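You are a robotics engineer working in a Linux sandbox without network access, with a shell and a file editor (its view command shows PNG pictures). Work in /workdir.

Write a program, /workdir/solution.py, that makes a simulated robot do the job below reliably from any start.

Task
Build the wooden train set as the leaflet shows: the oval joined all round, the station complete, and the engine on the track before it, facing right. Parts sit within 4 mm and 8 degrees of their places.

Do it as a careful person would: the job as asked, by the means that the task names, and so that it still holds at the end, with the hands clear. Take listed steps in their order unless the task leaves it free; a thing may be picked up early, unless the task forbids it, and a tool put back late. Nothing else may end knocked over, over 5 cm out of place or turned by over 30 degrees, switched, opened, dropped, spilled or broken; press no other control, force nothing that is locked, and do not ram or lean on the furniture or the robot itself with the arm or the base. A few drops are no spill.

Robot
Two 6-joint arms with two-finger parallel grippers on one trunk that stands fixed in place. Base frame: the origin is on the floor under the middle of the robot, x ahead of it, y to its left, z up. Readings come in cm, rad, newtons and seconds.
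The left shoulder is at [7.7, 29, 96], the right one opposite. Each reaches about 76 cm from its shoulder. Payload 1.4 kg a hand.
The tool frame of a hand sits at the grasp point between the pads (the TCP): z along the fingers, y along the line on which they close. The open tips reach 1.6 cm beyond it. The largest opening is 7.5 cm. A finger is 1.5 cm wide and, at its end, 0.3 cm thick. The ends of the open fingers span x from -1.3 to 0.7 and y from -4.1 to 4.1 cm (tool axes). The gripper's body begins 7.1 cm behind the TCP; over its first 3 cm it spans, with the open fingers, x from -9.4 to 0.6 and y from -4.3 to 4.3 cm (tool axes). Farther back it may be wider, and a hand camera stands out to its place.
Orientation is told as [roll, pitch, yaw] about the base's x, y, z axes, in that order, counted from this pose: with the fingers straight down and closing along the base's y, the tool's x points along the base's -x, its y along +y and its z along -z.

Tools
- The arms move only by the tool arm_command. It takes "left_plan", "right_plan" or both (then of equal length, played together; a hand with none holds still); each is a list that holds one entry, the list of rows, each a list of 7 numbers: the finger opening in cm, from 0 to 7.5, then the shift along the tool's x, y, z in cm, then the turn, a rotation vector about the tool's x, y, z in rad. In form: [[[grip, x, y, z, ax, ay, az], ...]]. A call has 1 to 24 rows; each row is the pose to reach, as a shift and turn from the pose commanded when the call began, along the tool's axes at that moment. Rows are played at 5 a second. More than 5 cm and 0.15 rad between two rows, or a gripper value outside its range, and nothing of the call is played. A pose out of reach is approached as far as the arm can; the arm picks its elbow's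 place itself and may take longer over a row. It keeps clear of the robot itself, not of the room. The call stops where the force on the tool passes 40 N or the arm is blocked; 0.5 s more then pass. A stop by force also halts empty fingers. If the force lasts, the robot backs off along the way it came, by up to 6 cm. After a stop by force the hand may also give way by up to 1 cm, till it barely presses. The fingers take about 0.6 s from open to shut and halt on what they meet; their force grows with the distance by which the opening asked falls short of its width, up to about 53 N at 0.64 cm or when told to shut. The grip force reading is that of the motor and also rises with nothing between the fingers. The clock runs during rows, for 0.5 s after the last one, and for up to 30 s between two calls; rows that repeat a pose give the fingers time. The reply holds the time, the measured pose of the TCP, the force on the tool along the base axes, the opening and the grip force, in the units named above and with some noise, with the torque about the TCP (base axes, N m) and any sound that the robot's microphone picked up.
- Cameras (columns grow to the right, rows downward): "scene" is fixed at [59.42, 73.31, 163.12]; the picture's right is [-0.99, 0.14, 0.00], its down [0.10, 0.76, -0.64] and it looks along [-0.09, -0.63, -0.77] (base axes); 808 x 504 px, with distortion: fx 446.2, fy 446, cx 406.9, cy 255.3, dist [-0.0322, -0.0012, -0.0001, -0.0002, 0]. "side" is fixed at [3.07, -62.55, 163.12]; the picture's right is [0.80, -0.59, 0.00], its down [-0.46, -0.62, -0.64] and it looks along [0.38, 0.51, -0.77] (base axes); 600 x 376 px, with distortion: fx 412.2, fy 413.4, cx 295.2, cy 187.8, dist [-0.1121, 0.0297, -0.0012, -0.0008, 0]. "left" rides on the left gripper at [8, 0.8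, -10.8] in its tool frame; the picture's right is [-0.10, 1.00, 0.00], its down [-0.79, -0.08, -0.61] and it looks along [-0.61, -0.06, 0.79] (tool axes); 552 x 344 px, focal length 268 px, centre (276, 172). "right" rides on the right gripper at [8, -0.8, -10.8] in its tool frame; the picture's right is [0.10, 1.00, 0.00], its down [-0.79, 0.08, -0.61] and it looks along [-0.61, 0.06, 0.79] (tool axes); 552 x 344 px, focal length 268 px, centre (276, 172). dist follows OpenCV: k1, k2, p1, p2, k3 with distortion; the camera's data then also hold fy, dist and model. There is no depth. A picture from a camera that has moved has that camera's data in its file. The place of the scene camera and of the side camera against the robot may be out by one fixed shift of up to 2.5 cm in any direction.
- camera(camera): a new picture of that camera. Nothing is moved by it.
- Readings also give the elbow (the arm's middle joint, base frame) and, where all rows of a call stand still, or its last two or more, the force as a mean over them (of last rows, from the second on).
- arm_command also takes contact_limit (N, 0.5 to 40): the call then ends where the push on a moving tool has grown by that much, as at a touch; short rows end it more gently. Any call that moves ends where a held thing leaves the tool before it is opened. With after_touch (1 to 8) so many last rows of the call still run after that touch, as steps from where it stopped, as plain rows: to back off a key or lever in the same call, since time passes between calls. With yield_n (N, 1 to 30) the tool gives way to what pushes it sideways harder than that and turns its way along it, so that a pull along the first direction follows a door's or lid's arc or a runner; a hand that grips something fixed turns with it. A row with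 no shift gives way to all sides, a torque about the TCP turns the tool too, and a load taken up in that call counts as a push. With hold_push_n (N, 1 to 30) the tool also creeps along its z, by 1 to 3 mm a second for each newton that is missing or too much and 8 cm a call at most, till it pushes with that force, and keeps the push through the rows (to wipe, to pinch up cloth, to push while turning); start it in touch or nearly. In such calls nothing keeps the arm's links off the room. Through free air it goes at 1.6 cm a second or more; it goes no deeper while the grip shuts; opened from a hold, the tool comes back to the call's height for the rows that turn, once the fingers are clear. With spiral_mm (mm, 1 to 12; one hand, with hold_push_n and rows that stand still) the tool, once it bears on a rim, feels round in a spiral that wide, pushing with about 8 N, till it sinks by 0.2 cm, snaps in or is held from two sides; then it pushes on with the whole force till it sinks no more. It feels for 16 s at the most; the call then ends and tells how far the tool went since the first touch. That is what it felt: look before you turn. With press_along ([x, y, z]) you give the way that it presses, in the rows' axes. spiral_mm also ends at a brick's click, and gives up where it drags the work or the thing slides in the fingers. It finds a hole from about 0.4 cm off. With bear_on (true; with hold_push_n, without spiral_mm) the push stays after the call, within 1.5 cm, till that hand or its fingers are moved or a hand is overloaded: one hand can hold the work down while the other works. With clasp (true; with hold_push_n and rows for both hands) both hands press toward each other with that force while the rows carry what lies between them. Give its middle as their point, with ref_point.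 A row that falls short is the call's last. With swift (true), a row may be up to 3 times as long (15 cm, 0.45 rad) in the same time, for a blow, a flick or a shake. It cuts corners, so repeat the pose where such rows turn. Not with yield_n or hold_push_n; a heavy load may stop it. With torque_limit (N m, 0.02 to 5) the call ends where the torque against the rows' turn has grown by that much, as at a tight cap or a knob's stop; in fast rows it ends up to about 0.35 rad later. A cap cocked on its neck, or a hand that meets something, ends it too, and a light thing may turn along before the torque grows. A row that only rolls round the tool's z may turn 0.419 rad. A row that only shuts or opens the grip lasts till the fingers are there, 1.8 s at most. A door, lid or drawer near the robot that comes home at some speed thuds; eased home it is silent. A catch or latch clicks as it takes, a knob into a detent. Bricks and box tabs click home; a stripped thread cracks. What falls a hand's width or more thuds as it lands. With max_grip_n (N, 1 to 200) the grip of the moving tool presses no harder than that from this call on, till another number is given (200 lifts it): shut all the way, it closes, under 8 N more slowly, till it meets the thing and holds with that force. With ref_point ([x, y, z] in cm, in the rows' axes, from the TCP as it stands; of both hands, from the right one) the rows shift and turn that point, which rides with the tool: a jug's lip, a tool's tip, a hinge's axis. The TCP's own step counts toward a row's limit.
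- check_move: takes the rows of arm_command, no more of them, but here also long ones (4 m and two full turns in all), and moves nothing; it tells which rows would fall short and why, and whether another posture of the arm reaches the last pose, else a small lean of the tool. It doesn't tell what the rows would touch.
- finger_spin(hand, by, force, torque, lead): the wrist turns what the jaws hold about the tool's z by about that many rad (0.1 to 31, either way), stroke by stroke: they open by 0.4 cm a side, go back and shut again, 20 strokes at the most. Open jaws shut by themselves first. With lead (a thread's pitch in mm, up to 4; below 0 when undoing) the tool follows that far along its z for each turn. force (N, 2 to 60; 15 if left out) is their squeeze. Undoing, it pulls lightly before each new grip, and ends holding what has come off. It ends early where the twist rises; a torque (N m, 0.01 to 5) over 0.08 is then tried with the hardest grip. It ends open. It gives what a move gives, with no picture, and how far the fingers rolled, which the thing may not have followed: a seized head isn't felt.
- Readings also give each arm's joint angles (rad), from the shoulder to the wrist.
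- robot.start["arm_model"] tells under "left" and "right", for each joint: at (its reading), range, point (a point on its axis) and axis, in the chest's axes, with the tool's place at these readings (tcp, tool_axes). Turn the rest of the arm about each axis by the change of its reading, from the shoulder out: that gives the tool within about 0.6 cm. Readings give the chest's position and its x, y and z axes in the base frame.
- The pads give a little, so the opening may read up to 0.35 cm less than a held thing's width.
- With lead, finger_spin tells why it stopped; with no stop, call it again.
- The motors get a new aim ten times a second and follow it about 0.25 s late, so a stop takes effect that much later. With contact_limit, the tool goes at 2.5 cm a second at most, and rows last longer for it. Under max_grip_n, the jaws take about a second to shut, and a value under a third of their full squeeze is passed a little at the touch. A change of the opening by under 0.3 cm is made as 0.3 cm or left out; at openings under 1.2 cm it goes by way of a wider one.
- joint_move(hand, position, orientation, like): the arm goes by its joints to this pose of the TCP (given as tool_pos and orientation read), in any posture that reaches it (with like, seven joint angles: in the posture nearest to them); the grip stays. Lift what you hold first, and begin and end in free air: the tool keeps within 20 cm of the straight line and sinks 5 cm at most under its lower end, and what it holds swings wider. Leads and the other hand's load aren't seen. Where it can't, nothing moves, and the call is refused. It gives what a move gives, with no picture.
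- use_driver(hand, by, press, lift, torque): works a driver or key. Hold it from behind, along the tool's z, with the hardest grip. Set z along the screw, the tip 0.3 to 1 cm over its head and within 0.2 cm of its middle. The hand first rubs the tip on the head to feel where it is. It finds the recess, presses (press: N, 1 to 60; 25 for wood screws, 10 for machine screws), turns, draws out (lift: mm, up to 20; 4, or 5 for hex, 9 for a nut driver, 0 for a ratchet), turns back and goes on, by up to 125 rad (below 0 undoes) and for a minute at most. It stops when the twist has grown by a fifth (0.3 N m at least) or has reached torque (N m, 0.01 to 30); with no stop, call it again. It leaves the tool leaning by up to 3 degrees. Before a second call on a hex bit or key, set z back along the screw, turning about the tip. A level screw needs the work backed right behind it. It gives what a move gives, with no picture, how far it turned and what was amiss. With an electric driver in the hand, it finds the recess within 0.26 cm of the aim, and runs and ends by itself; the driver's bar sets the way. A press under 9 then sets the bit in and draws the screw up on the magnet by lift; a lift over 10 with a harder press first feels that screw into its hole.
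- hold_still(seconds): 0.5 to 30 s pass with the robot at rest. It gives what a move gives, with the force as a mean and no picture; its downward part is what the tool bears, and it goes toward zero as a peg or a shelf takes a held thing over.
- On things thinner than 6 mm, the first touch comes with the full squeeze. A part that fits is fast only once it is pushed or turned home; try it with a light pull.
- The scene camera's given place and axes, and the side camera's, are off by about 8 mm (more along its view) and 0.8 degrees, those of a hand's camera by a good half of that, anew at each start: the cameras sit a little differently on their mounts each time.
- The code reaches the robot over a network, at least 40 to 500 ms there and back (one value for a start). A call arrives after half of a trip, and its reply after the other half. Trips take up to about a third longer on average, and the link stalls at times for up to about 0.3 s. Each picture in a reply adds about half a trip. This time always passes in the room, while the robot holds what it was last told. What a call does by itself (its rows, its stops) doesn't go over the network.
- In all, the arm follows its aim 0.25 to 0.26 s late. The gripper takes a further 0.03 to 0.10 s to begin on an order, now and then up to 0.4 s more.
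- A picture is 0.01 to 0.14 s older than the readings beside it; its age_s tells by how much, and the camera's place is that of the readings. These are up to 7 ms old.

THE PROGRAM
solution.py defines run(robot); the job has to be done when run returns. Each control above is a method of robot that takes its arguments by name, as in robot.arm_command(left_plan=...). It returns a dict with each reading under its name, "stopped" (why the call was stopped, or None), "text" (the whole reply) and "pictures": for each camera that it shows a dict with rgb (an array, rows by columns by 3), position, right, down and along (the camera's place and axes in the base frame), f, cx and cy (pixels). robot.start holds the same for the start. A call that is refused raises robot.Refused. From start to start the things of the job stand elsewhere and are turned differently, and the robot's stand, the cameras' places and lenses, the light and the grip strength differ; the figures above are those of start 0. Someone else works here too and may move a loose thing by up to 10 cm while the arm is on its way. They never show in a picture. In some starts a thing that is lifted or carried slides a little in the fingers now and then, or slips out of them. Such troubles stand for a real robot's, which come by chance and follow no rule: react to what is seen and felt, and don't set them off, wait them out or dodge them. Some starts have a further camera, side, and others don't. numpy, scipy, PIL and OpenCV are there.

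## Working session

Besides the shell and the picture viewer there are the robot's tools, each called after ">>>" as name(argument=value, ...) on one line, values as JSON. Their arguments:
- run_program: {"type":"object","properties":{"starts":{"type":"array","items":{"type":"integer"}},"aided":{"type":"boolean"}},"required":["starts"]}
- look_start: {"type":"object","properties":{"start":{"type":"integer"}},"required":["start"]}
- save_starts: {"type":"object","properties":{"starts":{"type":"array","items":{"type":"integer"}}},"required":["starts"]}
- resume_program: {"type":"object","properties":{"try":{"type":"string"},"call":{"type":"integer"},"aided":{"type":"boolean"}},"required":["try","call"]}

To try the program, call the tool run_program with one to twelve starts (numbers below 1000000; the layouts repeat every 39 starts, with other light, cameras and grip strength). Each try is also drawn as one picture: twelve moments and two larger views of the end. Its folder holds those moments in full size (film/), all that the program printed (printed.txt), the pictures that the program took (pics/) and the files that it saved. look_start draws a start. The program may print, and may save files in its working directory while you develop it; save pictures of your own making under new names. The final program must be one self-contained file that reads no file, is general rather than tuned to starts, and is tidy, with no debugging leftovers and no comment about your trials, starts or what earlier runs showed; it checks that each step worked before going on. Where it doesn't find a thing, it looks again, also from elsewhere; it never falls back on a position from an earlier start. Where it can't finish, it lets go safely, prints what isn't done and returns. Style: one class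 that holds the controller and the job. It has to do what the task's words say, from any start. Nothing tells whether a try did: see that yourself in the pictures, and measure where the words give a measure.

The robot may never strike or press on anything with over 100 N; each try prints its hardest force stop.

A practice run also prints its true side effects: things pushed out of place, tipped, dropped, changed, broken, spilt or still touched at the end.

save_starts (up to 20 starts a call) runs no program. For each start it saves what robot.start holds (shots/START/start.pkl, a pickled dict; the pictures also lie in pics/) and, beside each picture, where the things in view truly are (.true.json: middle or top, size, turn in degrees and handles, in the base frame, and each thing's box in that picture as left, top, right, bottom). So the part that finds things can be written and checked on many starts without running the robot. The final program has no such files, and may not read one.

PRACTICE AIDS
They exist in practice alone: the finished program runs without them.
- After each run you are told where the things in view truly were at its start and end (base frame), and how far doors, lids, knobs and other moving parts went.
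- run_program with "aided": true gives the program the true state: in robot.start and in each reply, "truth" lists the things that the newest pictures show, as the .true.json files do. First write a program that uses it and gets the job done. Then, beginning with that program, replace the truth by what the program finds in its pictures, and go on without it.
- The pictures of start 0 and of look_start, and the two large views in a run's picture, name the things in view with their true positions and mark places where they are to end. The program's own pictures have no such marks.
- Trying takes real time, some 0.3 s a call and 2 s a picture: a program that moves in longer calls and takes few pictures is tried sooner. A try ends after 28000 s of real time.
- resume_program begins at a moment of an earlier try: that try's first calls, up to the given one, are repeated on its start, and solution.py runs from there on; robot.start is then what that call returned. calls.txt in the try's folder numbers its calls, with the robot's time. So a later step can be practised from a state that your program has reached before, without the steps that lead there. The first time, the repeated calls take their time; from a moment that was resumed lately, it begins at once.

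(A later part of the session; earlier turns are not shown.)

```bash
cd /workdir && cat src/50_class.py
```

```text
# ---------------------------------------------------------------------------------------- the job

PART_SLOTS = 26
STATES = 60 + 6 * PART_SLOTS
# Where each hand looks from, the first place also being where it waits: x, y, z, yaw and tilt.
LOOKOUTS = ((25, 41, 21, 0, 0), (29, 42, 17, 0.9, 0.1), (42, 34, 16, 0.2, 0.35),
            (40, 17, 16, -0.5, 0.25), (26, 15, 19, -1.2, -0.1), (24, 25, 19, 1.1, 0))


class TrainBuilder:
    """The controller of both arms, its knowledge of the table, and the steps of the leaflet."""

    def __init__(self, robot):
        self.robot = robot
        self.parts = {}
        self.looks = 0
        self.hints = []
        self.glimpses = []
        self.covariance = np.zeros((STATES, STATES))
        self.arms = []
        for index, (name, side) in enumerate(SIDES.items()):
            rows = np.arange(30 * index, 30 * index + 30)
            self.covariance[rows, rows] = ERROR_SIGMA ** 2
            self.arms.append(Record(name=name, side=side, rows=rows, errors=ERROR_MEAN.copy(),
                                    joints=np.zeros(6), aim=None, opening=FULL_OPENING, width=0.0,
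                                    held=None, mount=None, cloth=CLOTH_COLOUR))

    # ------------------------------------------------------------------------------- the filter

    @staticmethod
    def joint_errors(arm, joints):
        sag = arm.errors[SAG] * joint_loads(arm.side, joints)
        return arm.errors[OFFSETS] + sag + arm.errors[PLAY]

    @staticmethod
    def base(arm):
        shoulder = shift(*SHOULDER * [1, arm.side, 1])
        return nudge(shoulder, arm.errors[BASE]) @ inverse(shoulder)

    def tool(self, arm, joints=None):
        """Where the tool of an arm truly is, now or at other joint readings."""
        joints = arm.joints if joints is None else joints
        return self.base(arm) @ tool_at(arm.side, joints + self.joint_errors(arm, joints))

    def camera(self, arm, joints=None):
        return self.tool(arm, joints) @ arm.mount @ nudge(np.eye(4), arm.errors[MOUNT])

    def joints_for(self, arm, tool):
        """The joint readings at which the tool is truly at a pose, or at each of many."""
        joints = solve_joints(arm.side, inverse(self.base(arm)) @ tool)
        return joints - self.joint_errors(arm, joints if joints.ndim == 1 else arm.joints)

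    def tool_twists(self, arm, origin):
        """How each state of the filter moves a point that rides on the tool."""
        frames = links(arm.side, arm.joints + self.joint_errors(arm, arm.joints))
        joints = twists_about(*joint_axes(arm.side, frames), origin)
        shoulder = shift(*SHOULDER * [1, arm.side, 1])
        twists = np.zeros((6, STATES))
        twists[:, arm.rows[:MOUNT.start]] = np.hstack(
            [joints, joints * joint_loads(arm.side, arm.joints), joints,
             frame_twists(shoulder, origin)])
        return twists

    def mount_twists(self, arm, origin):
        twists = np.zeros((6, STATES))
        twists[:, arm.rows[MOUNT]] = frame_twists(self.camera(arm), origin)
        return twists

    def sight_twists(self, arm, part):
        """How each state of the filter moves a part against the camera of an arm."""
        origin = part.pose[:3, 3]
        return np.eye(STATES)[part.rows] - self.tool_twists(arm, origin) - self.mount_twists(arm, origin)

    def spread(self, twists):
        return twists @ self.covariance @ twists.T

    def measure(self, twists, noise, information, pull):
        """Takes in a measurement of some twists, given as information and pull."""
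        common = self.covariance @ twists.T
        gain = common @ np.linalg.inv(np.eye(len(pull)) + information @ (twists @ common + noise))
        self.covariance -= gain @ information @ common.T
        self.covariance = (self.covariance + self.covariance.T) / 2
        change = gain @ pull
        for arm in self.arms:
            arm.errors += change[arm.rows]
        for part in self.parts.values():
            part.pose = nudge(part.pose, change[part.rows])

    def remap(self, rows, twists):
        """Replaces some states by a linear function of all."""
        self.covariance[rows] = twists @ self.covariance
        self.covariance[:, rows] = self.covariance @ twists.T

    def loosen(self, part, tilt=0.0, yaw=0.0, slide=0.0, rise=0.0):
        self.covariance[part.rows, part.rows] += np.square([tilt, tilt, yaw, slide, slide, rise])

    def sense(self, arm, reply):
        """Takes in an arm's readings; what the hand holds goes with it."""
        joints = np.delete(reply[arm.name + "_joint angles"], 2)
        arm.width = reply[arm.name + "_width"]
        part, before = arm.held, self.tool(arm)
        if part:
            own = np.eye(STATES)[part.rows]
            self.remap(part.rows, own - self.tool_twists(arm, part.pose[:3, 3]))
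        play, kept = arm.rows[PLAY], np.where(abs(joints - arm.joints) < 0.0005, 0.8, 0.0)
        self.remap(play, kept[:, None] * np.eye(STATES)[play])
        self.covariance[play, play] += (1 - kept ** 2) * JOINT_PLAY ** 2
        drift = arm.rows[OFFSETS]
        self.covariance[drift, drift] += OFFSET_DRIFT ** 2 * abs(joints - arm.joints).max()
        arm.errors[PLAY] *= kept
        arm.joints = joints
        if part:
            motion = self.tool(arm) @ inverse(before)
            part.pose = motion @ part.pose
            self.remap(part.rows, block_diag(motion[:3, :3], motion[:3, :3]) @ own
                       + self.tool_twists(arm, part.pose[:3, 3]))
            self.loosen(part, 0.003, 0.002, 0.01, 0.01)

    def add_part(self, kind, pose):
        free = [slot for slot in range(PART_SLOTS) if slot not in self.parts]
        slot = free[0] if free else min(self.parts, key=lambda key: self.parts[key].sightings)
        shape = MODELS[kind]
        part = Record(kind=kind, shape=shape, pose=pose, slot=slot, seen=-1, sightings=0,
                      rows=np.arange(60 + 6 * slot, 66 + 6 * slot), resting=False,
                      lamps=np.zeros(4))
        self.parts[slot] = part
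        self.remap(part.rows, np.zeros((6, STATES)))
        return part

    def forget(self, part):
        if self.known(part):
            del self.parts[part.slot]

    def known(self, part):
        return self.parts.get(part.slot) is part

    def holder(self, part):
        return next((arm for arm in self.arms if arm.held is part), None)

    def rest(self, part):
        """Takes a part to stand on the table, if that agrees with what is known of it."""
        upright = flat(*part.pose[:2, 3], yaw_of(part.pose))
        gap = twist_to(upright, part.pose)[[0, 1, 5]]
        twists = np.eye(STATES)[part.rows[[0, 1, 5]]]
        doubt = self.spread(twists) + variances(0.01, 0.01, 0.08)
        if gap @ np.linalg.solve(doubt, gap) < 14:
            information = np.linalg.inv(variances(0.002, 0.002, 0.01))
            self.measure(twists, 0, information, information @ gap)
            part.resting = True

    # ----------------------------------------------------------------------------------- seeing

    def view_of(self, arm, picture):
        """A hand camera's picture, balanced on the cloth and with the hand itself masked."""
        cloth = cloth_colour(picture["rgb"])
        arm.cloth = arm.cloth if cloth is None else cloth
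        colour = cv2.GaussianBlur(picture["rgb"].astype(np.float32), (0, 0), 0.6)
        colour *= CLOTH_COLOUR / arm.cloth
        view = Record(pose=self.camera(arm), focal=picture["f"], colour=colour,
                      centre=np.array([picture["cx"], picture["cy"]]) - 0.5,
                      labels=paint_labels(colour))
        hand = finger_solids(arm.width) + [palm_solid(arm.width)]
        view.hidden = grow(cover(view, hand, self.tool(arm)), 3)
        return view

    def find_mount(self, arm):
        """Finds where a hand's camera sits by the open fingers in its first picture."""
        start, picture = self.robot.start, self.robot.start["pictures"][arm.name]
        self.sense(arm, start)
        tool, camera = shift(*start[arm.name + "_tool_pos"]) @ DOWN, shift(*picture["position"])
        tool[:3, :3] = Rotation.from_euler("xyz", start[arm.name + "_orientation"]).apply(
            DOWN[:3, :3]).T
        camera[:3, :3] = Rotation.from_matrix(
            np.c_[picture["right"], picture["down"], picture["along"]]).as_matrix()
        arm.mount = inverse(tool) @ camera
        view, tool = self.view_of(arm, picture), self.tool(arm)
        view.hidden[:] = np.arange(len(view.hidden))[:, None] > 1.25 * view.centre[1]
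        fingers, twists = model(finger_solids(arm.width), BLACK), -self.mount_twists(arm, tool[:3, 3])
        fit = fit_model(view, fingers, tool, self.spread(twists), reach=30)
        fit = fit_model(view, fingers, tool, self.spread(twists), start=fit.pose, reach=6)
        if fit.quality > 0.5:
            self.measure(twists, variances([0.004] * 3, [0.04] * 3), fit.information, fit.pull)

    def look(self, arm):
        """Takes a picture with a hand's camera and brings all knowledge up to date with it."""
        view = self.view_of(arm, self.robot.camera(camera=arm.name)["pictures"][arm.name])
        self.looks += 1
        eye = view.pose[:3, 3]
        for part in sorted(self.parts.values(), key=lambda part: (
                part.shape.edges is None, np.linalg.norm(part.pose[:3, 3] - eye))):
            self.track(arm, view, part)
        self.detect(arm, view)
        return view

    def screens(self, view, shape, pose, part=None):
        """The other parts that may hide some of a shape in a picture."""
        pixels = project(view, carry(pose, shape.points))
        return [(other.shape.solids, other.pose) for other in self.parts.values()
                if other is not part and depth(view, other.pose[:3, 3]) > 3
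                and overlap_in_picture(pixels, project(view, carry(other.pose, other.shape.points)))]

    def track(self, arm, view, part):
        """Fits a known part in a picture; it is forgotten if it is plainly gone."""
        view.pose = self.camera(arm)
        shape, centre = part.shape, carry(part.pose, [part.shape.centre])[0]
        distance, ray = depth(view, centre), centre - view.pose[:3, 3]
        if distance < 4 or np.linalg.norm(ray) > SIGHT or abs(
                (project(view, centre) - view.centre) / view.centre).max() > 1.6:
            return
        others = self.screens(view, shape, part.pose, part)
        sight = in_sight(view, model_edges(view, shape, part.pose)[0], others).mean()
        if sight < (0.15 if shape.edges is not None and distance < 25 else 0.45):
            return
        twists, scale = self.sight_twists(arm, part), view.focal / distance
        blur = (1 if shape.edges is not None else 2) / scale
        noise = block_diag(0.1 * blur ** 2 * np.eye(3) / 20,
                           0.08 * blur ** 2 * np.eye(3) + 0.003 ** 2 * np.outer(ray, ray))
        least = 0.7 if shape.edges is not None else 0.6
        overlap = 1.0
        for slack in (np.zeros(4), (0.06, 0.1, 0.6, 0.4)):
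            if slack[0] and sight < 0.35:
                return
            spread = self.spread(twists) + noise + np.diag(np.square(slack)[[0, 0, 1, 2, 2, 3]])
            across = view.pose[:3, :2]
            reach = 2.5 * scale * np.sqrt(np.trace(across.T @ spread[3:, 3:] @ across) / 2)
            start = part.pose
            if reach > 5 and sight > 0.35:
                overlap, start = match_template(view, shape, part.pose, view.labels == shape.key,
                                                min(int(reach), 60))
            fit = fit_model(view, shape, part.pose, spread, others, start, np.clip(reach, 3, 6))
            if fit and fit.quality > least and fit.matches > 20 and fit.surprise < 30:
                if slack[0]:
                    self.loosen(part, *slack)
                    part.resting = False
                self.measure(twists, noise, fit.information, fit.pull)
                part.seen, part.quality = self.looks, fit.quality
                part.sightings += 1
                if not part.resting and not self.holder(part):
                    self.rest(part)
                return
        if sight > 0.6 and overlap < 0.35 and not self.holder(part):
            self.forget(part)

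    def detect(self, arm, view):
        """Adds the parts that a picture shows on the cloth and that are not yet known."""
        view.pose = self.camera(arm)
        unknown = view.hidden.copy()
        for part in self.parts.values():
            if part.seen == self.looks or self.holder(part):
                unknown |= grow(cover(view, part.shape.solids, part.pose), 2)
        for key in (BLUE, WOOD, RED, YELLOW, LEAF, WHITE):
            mask = ((view.labels == key) & ~unknown).astype(np.uint8)
            mask = cv2.morphologyEx(mask, cv2.MORPH_OPEN, np.ones((2, 2), np.uint8), anchor=(0, 0))
            if key == WHITE:
                mask = cv2.morphologyEx(mask, cv2.MORPH_TOPHAT, np.ones((27, 27), np.uint8))
            for blob in blobs(mask, view.labels == CLOTH, unknown):
                part = self.identify(arm, view, (view.labels == key) & ~unknown, key, blob)
                if part:
                    view.pose = self.camera(arm)
                    unknown |= grow(cover(view, part.shape.solids, part.pose), 2)
                else:
                    place = at_height(view, blob.centre, 1.5)
                    if blob.area * (depth(view, place) / view.focal) ** 2 > 2:
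                        self.hints.append(place)

    def identify(self, arm, view, mask, key, blob):
        """Tries each kind of part of a paint, turned all ways, on a patch of that paint."""
        best = Record(merit=0.0)
        for kind, shape in MODELS.items():
            for pose in guess_poses(view, shape, mask, blob) if shape.key == key else ():
                fit, others = Record(pose=pose), self.screens(view, shape, pose)
                for reach in (8, 5, 3):
                    fit = fit and fit_model(view, shape, pose, GUESS_SPREAD, others, fit.pose, reach)
                if fit and fit.quality > 0.7 and (
                        fit.sight > 0.55 and fit.matches > 25 or kind == "station" and fit.matches > 120):
                    overlap = match_template(view, shape, fit.pose, mask, 0)[0]
                    if overlap > 0.5 and fit.quality + overlap > best.merit:
                        best = Record(merit=fit.quality + overlap, pose=fit.pose, kind=kind)
        if not best.merit:
            return None
        for other in list(self.parts.values()):
            if np.linalg.norm(other.pose[:3, 3] - best.pose[:3, 3]) < 3.5:
                kinds = (best.kind, other.kind)
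                if kinds == ("straight", "station") or other.shape.key == key and self.holder(other):
                    return None
                if kinds == ("station", "straight") or other.shape.key == key and other.seen < self.looks:
                    self.forget(other)
        part = self.add_part(best.kind, best.pose)
        self.remap(part.rows, self.tool_twists(arm, best.pose[:3, 3]))
        self.loosen(part, 0.05, 0.1, 0.5, 0.5)
        self.track(arm, view, part)
        if part.seen < self.looks:
            self.forget(part)
            return None
        return part

    # ----------------------------------------------------------------------------------- moving

    def play(self, arm, aims, pace=1.0):
        """Commands an arm through some joint angles, in rows as long as they may be."""
        rows = [arm.aim]
        for aim in aims:
            tools = tool_at(arm.side, np.linspace(rows[-1], aim, 11))
            steps = inverse(tools[:-1]) @ tools[1:]
            length = max(np.linalg.norm(steps[:, :3, 3], axis=1).max() / 4.5,
                         Rotation.from_matrix(steps[:, :3, :3]).magnitude().max() / 0.135)
            rows += list(np.linspace(rows[-1], aim, int(10 * length / pace) + 2)[1:])
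        for first in range(1, len(rows), 20):
            batch = np.array(rows[first:first + 20])
            steps = inverse(tool_at(arm.side, arm.aim)) @ tool_at(arm.side, batch)
            plan = np.c_[np.full(len(batch), arm.opening), steps[:, :3, 3],
                         Rotation.from_matrix(steps[:, :3, :3]).as_rotvec()]
            reply = self.robot.arm_command(**{arm.name + "_plan": [plan.tolist()]})
            self.sense(arm, reply)
            arm.aim = batch[-1]
            if reply["stopped"] or abs(arm.aim - arm.joints).max() > 0.15:
                arm.aim = arm.joints
                raise RuntimeError(f"the {arm.name} arm was stopped: {reply['stopped']}")

    def follow(self, arm, path, pace=1.0):
        """Moves an arm through joint readings; the commands lead them by the joints' friction."""
        here, lead, aims = arm.joints, arm.aim - arm.joints, []
        for joints in path:
            way, size = np.sign(joints - here), abs(joints - here)
            keep = (size < 0.0008) | (size < 0.02) & (way * lead > DEAD_BAND)
            lead = np.where(keep, lead, way * DEAD_BAND)
            aims += [here + lead, joints + lead]
            here = joints
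        self.play(arm, aims, pace)

    def jump(self, arm, joints):
        """Sends an arm through free air to joint angles, after which its command is known."""
        tool = tool_at(arm.side, joints)
        self.sense(arm, self.robot.joint_move(
            hand=arm.name, position=(tool[:3, 3] + [0, 0, TABLE_HEIGHT]).tolist(),
            orientation=Rotation.from_matrix((tool @ DOWN)[:3, :3]).as_euler("xyz").tolist(),
            like=np.insert(joints, 2, 0).tolist()))
        arm.aim = joints

    def grip(self, arm, opening):
        arm.opening = opening
        self.play(arm, [arm.aim] * 2)

    @staticmethod
    def lookout(arm, index):
        x, y, z, yaw, tilt = LOOKOUTS[index]
        tool = shift(x, arm.side * y, z) @ turn(2, arm.side * yaw) @ turn(1, -tilt) @ DOWN
        return solve_joints(arm.side, tool)

    def survey(self):
        for arm in self.arms:
            self.find_mount(arm)
            self.jump(arm, self.lookout(arm, 0))
        for arm in self.arms:
            self.grip(arm, 0.0)
            for index in (5, 4, 3, 2, 1, 0):
                self.follow(arm, [self.lookout(arm, index)])
                self.glimpse(arm)

    def glimpse(self, arm):
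        """Looks, and keeps the cloth in the picture for the chart of the table."""
        view = self.look(arm)
        self.glimpses.append(Record(arm=arm, joints=arm.joints, focal=view.focal, centre=view.centre,
                                    cloth=~grow((view.labels != CLOTH) | view.hidden, 1)))

    def chart_table(self):
        """Charts where the table is open from above, and where its near edge runs."""
        cloth = np.zeros(GRID, bool)
        for glimpse in self.glimpses:
            glimpse.pose = self.camera(glimpse.arm, glimpse.joints)
            cloth |= seen_from_above(glimpse, glimpse.cloth)
        return cloth
```

```bash
cd /workdir && cat t10.py t11.py replay.py dv.py build.py dev/rec.py dev/survey.py; cat mont.py tr.py
```

```text
from replay import *
import time
show=int(sys.argv[1]);ims=[];maps=[]
for s in (range(12) if len(sys.argv)<3 else [show]):
    b=TrainBuilder(Fake(f'runs/009_start{s}'));look=b.look;N=[]
    def lk(arm):
        v=look(arm);N.append(len(b.parts))
        if s==show: ims.append(overlay(b,v))
    b.look=lk;t=time.time();b.survey();t=time.time()-t
    T=[tpose(t) for t in truth(s)];E=[];miss=[];used=set()
    for k,P in T:
        c=[p for p in b.parts.values() if p.kind==k and np.linalg.norm(p.pose[:2,3]-P[:2,3])<3]
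        if not c: miss.append((k,P[:2,3].round()));continue
        p=c[0];used.add(p.slot);e=np.r_[p.pose[:3,3]-P[:3,3],np.degrees(wrap(yaw_of(p.pose)-yaw_of(P),2*PI/p.shape.folds if k!='signal' else PI/2))*(p.shape.folds<12)];E.append(e)
        if abs(e[3])>6 or not p.resting: print('   ',k,e,p.resting)
    E=np.array(E);c=b.chart_table();im=np.zeros(GRID+(3,),'u1');im[c]=(60,140,60)
    for p in b.parts.values():
        for bd in p.shape.solids: fill(im,((carry(p.pose,bd.points)[:,:2]-CORNER)/CELL)[:,::-1],(255,200,0))
    for h in b.hints: cv2.circle(im,tuple(map(int,cells(h)[::-1])),4,(255,0,0),-1)
    for sd in (1,-1): cv2.circle(im,tuple(map(int,cells(np.array([6,30*sd]))[::-1])),int(50/CELL),(90,90,255),1)
    maps.append(im[::-1,::-1])
    print(s,'%.1fs'%t,N,'mean',E.mean(0).round(2),'sd',E.std(0).round(2),'miss',miss,'extra',[(p.kind,p.pose[:2,3].round(),p.sightings) for p in b.parts.values() if p.slot not in used])
mont(ims,3)
mont(maps,3,'v/b.png',s=.75)
from replay import *
import core
s=int(sys.argv[1]);keyf=eval(sys.argv[2]);b=TrainBuilder(Fake(f'runs/009_start{s}'))
fm,mt=core.fit_model,core.match_template;on=[0];ims=[]
nm={id(v):k for k,v in MODELS.items()}
def fit(view,shape,*a,**k):
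    f=fm(view,shape,*a,**k)
    if on[0] and k.get('reach')==3: print('     ',nm.get(id(shape)),f and 'sight %.2f q %.2f n %d ov %.2f z %.2f yaw %.0f'%(f.sight,f.quality,f.matches,mt(view,shape,f.pose,on[1],0)[0],f.pose[2,3],np.degrees(yaw_of(f.pose))))
    return f
core.fit_model=fit
idf=b.identify
def ident(arm,view,mask,key,blob):
    on[:]=[key==keyf,mask]
    if on[0]: print('look',b.looks-1,'blob',blob.centre.round(),blob.area,blob.size,at_height(view,blob.centre,1).round())
    p=idf(arm,view,mask,key,blob)
    if on[0]: print('   ->',p and p.kind)
    on[0]=0;return p
b.identify=ident;look=b.look
pal=np.array([[230,170,90],[80,130,255],[255,0,0],[255,255,255],[255,255,0],[0,0,0],[0,255,0],[120,60,0],[40,90,40],[255,0,255]],'u1')
sel=eval(sys.argv[3])
def lk(arm):
    v=look(arm)
    if b.looks-1 in sel: ims.extend([overlay(b,v),pal[v.labels][::-1,::-1]])
b.look=lk;b.survey();mont(ims,2)
from dv import *
def load(path):
    f=open(path+'/calls.pkl','rb');L=[]
    while True:
        try: L.append(pickle.load(f))
        except EOFError: return L
class Fake:
    class Refused(Exception): pass
    def __init__(s,path): s.L=load(path);s.start=s.L[0][2];s.i=0
    def __getattr__(s,name):
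        def call(**kw):
            s.i+=1;n,k,r=s.L[s.i];assert n==name,(n,name,s.i);return r
        return call
def overlay(b,v,flip=True):
    im=(255*np.clip(v.colour/255,0,1)**.8).astype('u1')
    for p in b.parts.values():
        if depth(v,p.pose[:3,3])<4: continue
        px=project(v,model_edges(v,p.shape,p.pose)[0]);col=(255,0,255) if p.seen==b.looks else (0,255,255)
        for q in np.rint(px).astype(int):
            if 0<=q[0]<552 and 0<=q[1]<344: im[q[1],q[0]]=col
    return im[::-1,::-1]
# dev helpers
import pickle,sys
from core import *
from mont import *
from tr import truth
np.set_printoptions(precision=3,suppress=True,linewidth=170)
KIND={'toy station':'station','curved track':'curve','straight track':'straight','toy engine':'engine','roof post':'post','toy signal':'signal','toy tree':'tree','station roof':'roof'}
def tpose(t):
    k=KIND.get(t['name'],'roof'); off={'curve':(-.43,-.305),'straight':(-.86,0),'station':(0,-4.8)}.get(k,(0,0))
    P=flat(*t['centre'][:2],np.radians(t['yaw']))@shift(*off); P[2,3]=t['foot_top_z'][0]-74
    return k,P
def toolpose(r,h):
    P=np.eye(4);P[:3,:3]=Rotation.from_euler('xyz',r[h+'_orientation']).as_matrix();P=P@DOWN;P[:3,3]=np.array(r[h+'_tool_pos'])-[0,0,74];return P
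def mkview(p,cloth=None):
    P=np.eye(4);P[:3,:3]=np.c_[p['right'],p['down'],p['along']];P[:3,3]=p['position']-[0,0,74]
    U,_,V=np.linalg.svd(P[:3,:3]);P[:3,:3]=U@V
    c=cloth_colour(p['rgb']) if cloth is None else cloth
    if c is None: c=CLOTH_COLOUR
    col=cv2.GaussianBlur(p['rgb'].astype('f4'),(0,0),.6)*CLOTH_COLOUR/c
    v=Record(pose=P,focal=p['f'],centre=np.array([p['cx']-.5,p['cy']-.5]),colour=col,labels=paint_labels(col),rgb=p['rgb'])
    v.hidden=np.zeros(v.labels.shape,bool);return v
def crop(v,px,pts=(),S=400,half=None,cols=((255,0,255),(0,255,255),(255,255,0))):
    lo,hi=px.min(0),px.max(0);c=(lo+hi)/2;half=half or (hi-lo).max()/2+8;s=S/2/half
    M=np.array([[-s,0,S/2+s*c[0]],[0,-s,S/2+s*c[1]]])
    im=cv2.warpAffine(np.clip(v.rgb*1.0,0,255).astype('u1'),M,(S,S),flags=cv2.INTER_CUBIC)
    im=(255*(im/255.)**.75).astype('u1')
    for P,col in zip(pts,cols):
        for q in P:
            if np.isfinite(q).all(): cv2.circle(im,tuple(np.rint((M@np.r_[q,1])*16).astype(int)),16,col,-1,cv2.LINE_AA,4)
    return im
import glob,sys,re
src=''.join(open(f).read() for f in sorted(glob.glob('/workdir/src/*.py')))
open('/workdir/core.py','w').write(src)
if len(sys.argv)>1:
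    if sys.argv[1]=='final': open('/workdir/solution.py','w').write(src)
    else: open('/workdir/solution.py','w').write(src+'\n\n'+'\n\n'.join(open(f'/workdir/dev/{n}.py').read() for n in sys.argv[1:]))
import pickle, time, sys, zlib
class Rec:
    """records every call"""
    def __init__(s, robot):
        s.r=robot; s.Refused=robot.Refused; s.start=robot.start; s.f=open('calls.pkl','wb'); s.n=0; s.t=0; s.truth=robot.start.get('truth'); s.last=robot.start
        st=dict(robot.start); st['pictures']={k:v for k,v in st['pictures'].items() if k in ('left','right')}
        pickle.dump(('start',{},st),s.f)
    def __getattr__(s,name):
        def call(**kw):
            r=getattr(s.r,name)(**kw); s.n+=1; s.t=r.get('time_s',s.t); s.truth=r.get('truth',s.truth)
            if 'time_s' in r: s.last=r
            pickle.dump((name,kw,r),s.f); s.f.flush(); return r
        return call
def run(robot):
    b=TrainBuilder(Rec(robot))
    b.look=lambda arm: b.robot.camera(camera=arm.name)
    b.survey()
import cv2,numpy as np
def mont(ims,n,path='v/a.png',s=1,label=True):
    out=[]
    for i,im in enumerate(ims):
        im=np.ascontiguousarray(im)
        if s!=1: im=cv2.resize(im,None,fx=s,fy=s,interpolation=cv2.INTER_CUBIC if s>1 else cv2.INTER_AREA)
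        else: im=im.copy()
        if label: cv2.putText(im,str(i if label is True else label[i]),(3,18),0,0.6,(255,255,0),2)
        out.append(im)
    while len(out)%n: out.append(out[0]*0)
    cv2.imwrite('/workdir/'+path,np.vstack([np.hstack(out[i:i+n]) for i in range(0,len(out),n)])[:,:,::-1])
def plot(panels,path='v/a.png',W=1500,H=170,xs=None):
    out=[];cols=[(0,0,255),(255,100,0),(0,160,0),(200,0,200),(0,0,0),(0,180,180)]
    for k,ser in enumerate(panels):
        im=np.full((H,W,3),255,np.uint8);lo=min(np.nanmin(s) for s in ser);hi=max(np.nanmax(s) for s in ser)+1e-9
        for f in (0,.25,.5,.75,1):
            y=int(H-10-f*(H-20));cv2.line(im,(50,y),(W,y),(220,220,220));cv2.putText(im,'%.3g'%(lo+f*(hi-lo)),(0,y+4),0,.4,(0,0,0))
        for s,c in zip(ser,cols):
            x=np.arange(len(s)) if xs is None else np.array(xs[k]);x=(x-x.min())/(np.ptp(x)+1e-9)
            P=np.c_[55+x*(W-65),H-10-(np.array(s)-lo)/(hi-lo)*(H-20)].astype(np.int32)
            if xs is None: cv2.polylines(im,[P],False,c,1,cv2.LINE_AA)
            for p in P: cv2.circle(im,tuple(map(int,p)),2,c,-1)
        out.append(im)
    cv2.imwrite('/workdir/'+path,np.vstack(out)[:,:,::-1])
import json,glob,numpy as np
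def truth(s):
    T=[]
    for f in sorted(glob.glob(f'/workdir/shots/{s}/pics/*.true.json')):
        for t in json.load(open(f))['things']:
            if not any(t['name']==u['name'] and np.allclose(t['centre'],u['centre']) for u in T): T.append(t)
    return T
```

```bash
cd /workdir && sed -i 's/        if s==show: ims.append(overlay(b,v))/        if s==show: ims.append(overlay(b,v))\n        return v/' t10.py && sed -i 's/    if b.looks-1 in sel: ims.extend(\[overlay(b,v),pal\[v.labels\]\[::-1,::-1\]\])/&\n    return v/' t11.py && python3 build.py && time python3 t10.py 0
```

```text
0 7.5s [4, 6, 8, 9, 10, 10, 14, 15, 15, 16, 16, 16] mean [0.87 0.68 0.   0.17] sd [0.29 0.15 0.   0.96] miss [('tree', array([80., 45.]))] extra [('roof', array([52., 46.]), 2)]
    signal [-1.083  0.71  -0.001  8.025] True
1 8.9s [4, 6, 9, 11, 12, 12, 14, 15, 16, 16, 17, 17] mean [-1.29  0.66  0.    0.77] sd [0.19 0.06 0.   1.89] miss [] extra [('roof', array([62., 56.]), 1)]
2 8.8s [5, 6, 9, 10, 11, 11, 14, 15, 15, 15, 16, 17] mean [-0.17  1.34  0.    1.86] sd [1.27 0.39 0.   1.2 ] miss [('curve', array([52., 44.])), ('engine', array([26., 54.]))] extra [('engine', array([23., 54.]), 3), ('roof', array([63., 38.]), 3), ('curve', array([49., 46.]), 2)]
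3 7.3s [4, 4, 8, 10, 10, 11, 14, 14, 14, 15, 16, 17] mean [-0.42  1.36 -0.    1.49] sd [1.2  0.43 0.   1.15] miss [('tree', array([55., 44.]))] extra [('roof', array([42., 45.]), 3), ('tree', array([53., 46.]), 2)]
    signal [ 0.31   0.344 -0.001  7.553] True
    roof [ 1.086  1.017 -0.979  0.699] False
4 7.0s [4, 4, 7, 10, 11, 12, 17, 18, 18, 18, 18, 18] mean [ 0.14  0.3  -0.06  0.66] sd [0.3  0.2  0.24 1.79] miss [] extra [('post', array([78., 19.]), 1), ('post', array([ 26., -26.]), 2)]
    post [0.903 0.186 0.448 0.   ] False
5 7.2s [5, 5, 8, 8, 10, 10, 13, 13, 13, 14, 15, 15] mean [-0.06  0.15  0.03  0.74] sd [0.54 0.19 0.12 0.58] miss [('curve', array([ 18., -22.])), ('straight', array([ 20., -33.]))] extra [('roof', array([34., 51.]), 2)]
6 8.3s [4, 5, 10, 10, 11, 12, 14, 15, 15, 16, 17, 17] mean [-0.41  0.29 -0.   -0.1 ] sd [0.38 0.14 0.   0.79] miss [] extra [('roof', array([65.,  9.]), 2)]
7 8.9s [5, 5, 6, 8, 9, 9, 12, 14, 14, 14, 15, 17] mean [ 0.09 -0.85 -0.   -0.59] sd [0.48 0.17 0.   0.5 ] miss [] extra [('roof', array([46., 49.]), 3)]
8 7.0s [4, 5, 8, 9, 11, 12, 14, 15, 17, 17, 17, 17] mean [0.01 0.24 0.   0.18] sd [0.42 0.05 0.   0.85] miss [('post', array([ 23., -24.]))] extra [('post', array([63., 29.]), 1), ('roof', array([41., 60.]), 1)]
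9 6.8s [4, 5, 8, 8, 10, 11, 14, 15, 16, 17, 17, 17] mean [-0.73 -0.69  0.   -0.93] sd [0.8  0.27 0.   0.71] miss [] extra [('roof', array([52., 18.]), 6)]
10 6.7s [4, 5, 7, 8, 10, 10, 13, 15, 15, 15, 16, 16] mean [-1.6  -0.75  0.   -0.92] sd [0.62 0.28 0.   0.92] miss [('post', array([56.,  5.]))] extra [('roof', array([32., 22.]), 3)]
    signal [ 0.866  1.685 -0.001 18.781] True
11 7.0s [5, 6, 9, 10, 12, 12, 15, 15, 16, 17, 17, 17] mean [ 0.23  1.22 -0.    2.21] sd [0.7  0.28 0.   4.34] miss [] extra [('roof', array([50., 50.]), 3)]
real	1m32.909s
user	1m30.979s
sys	0m0.855s
```

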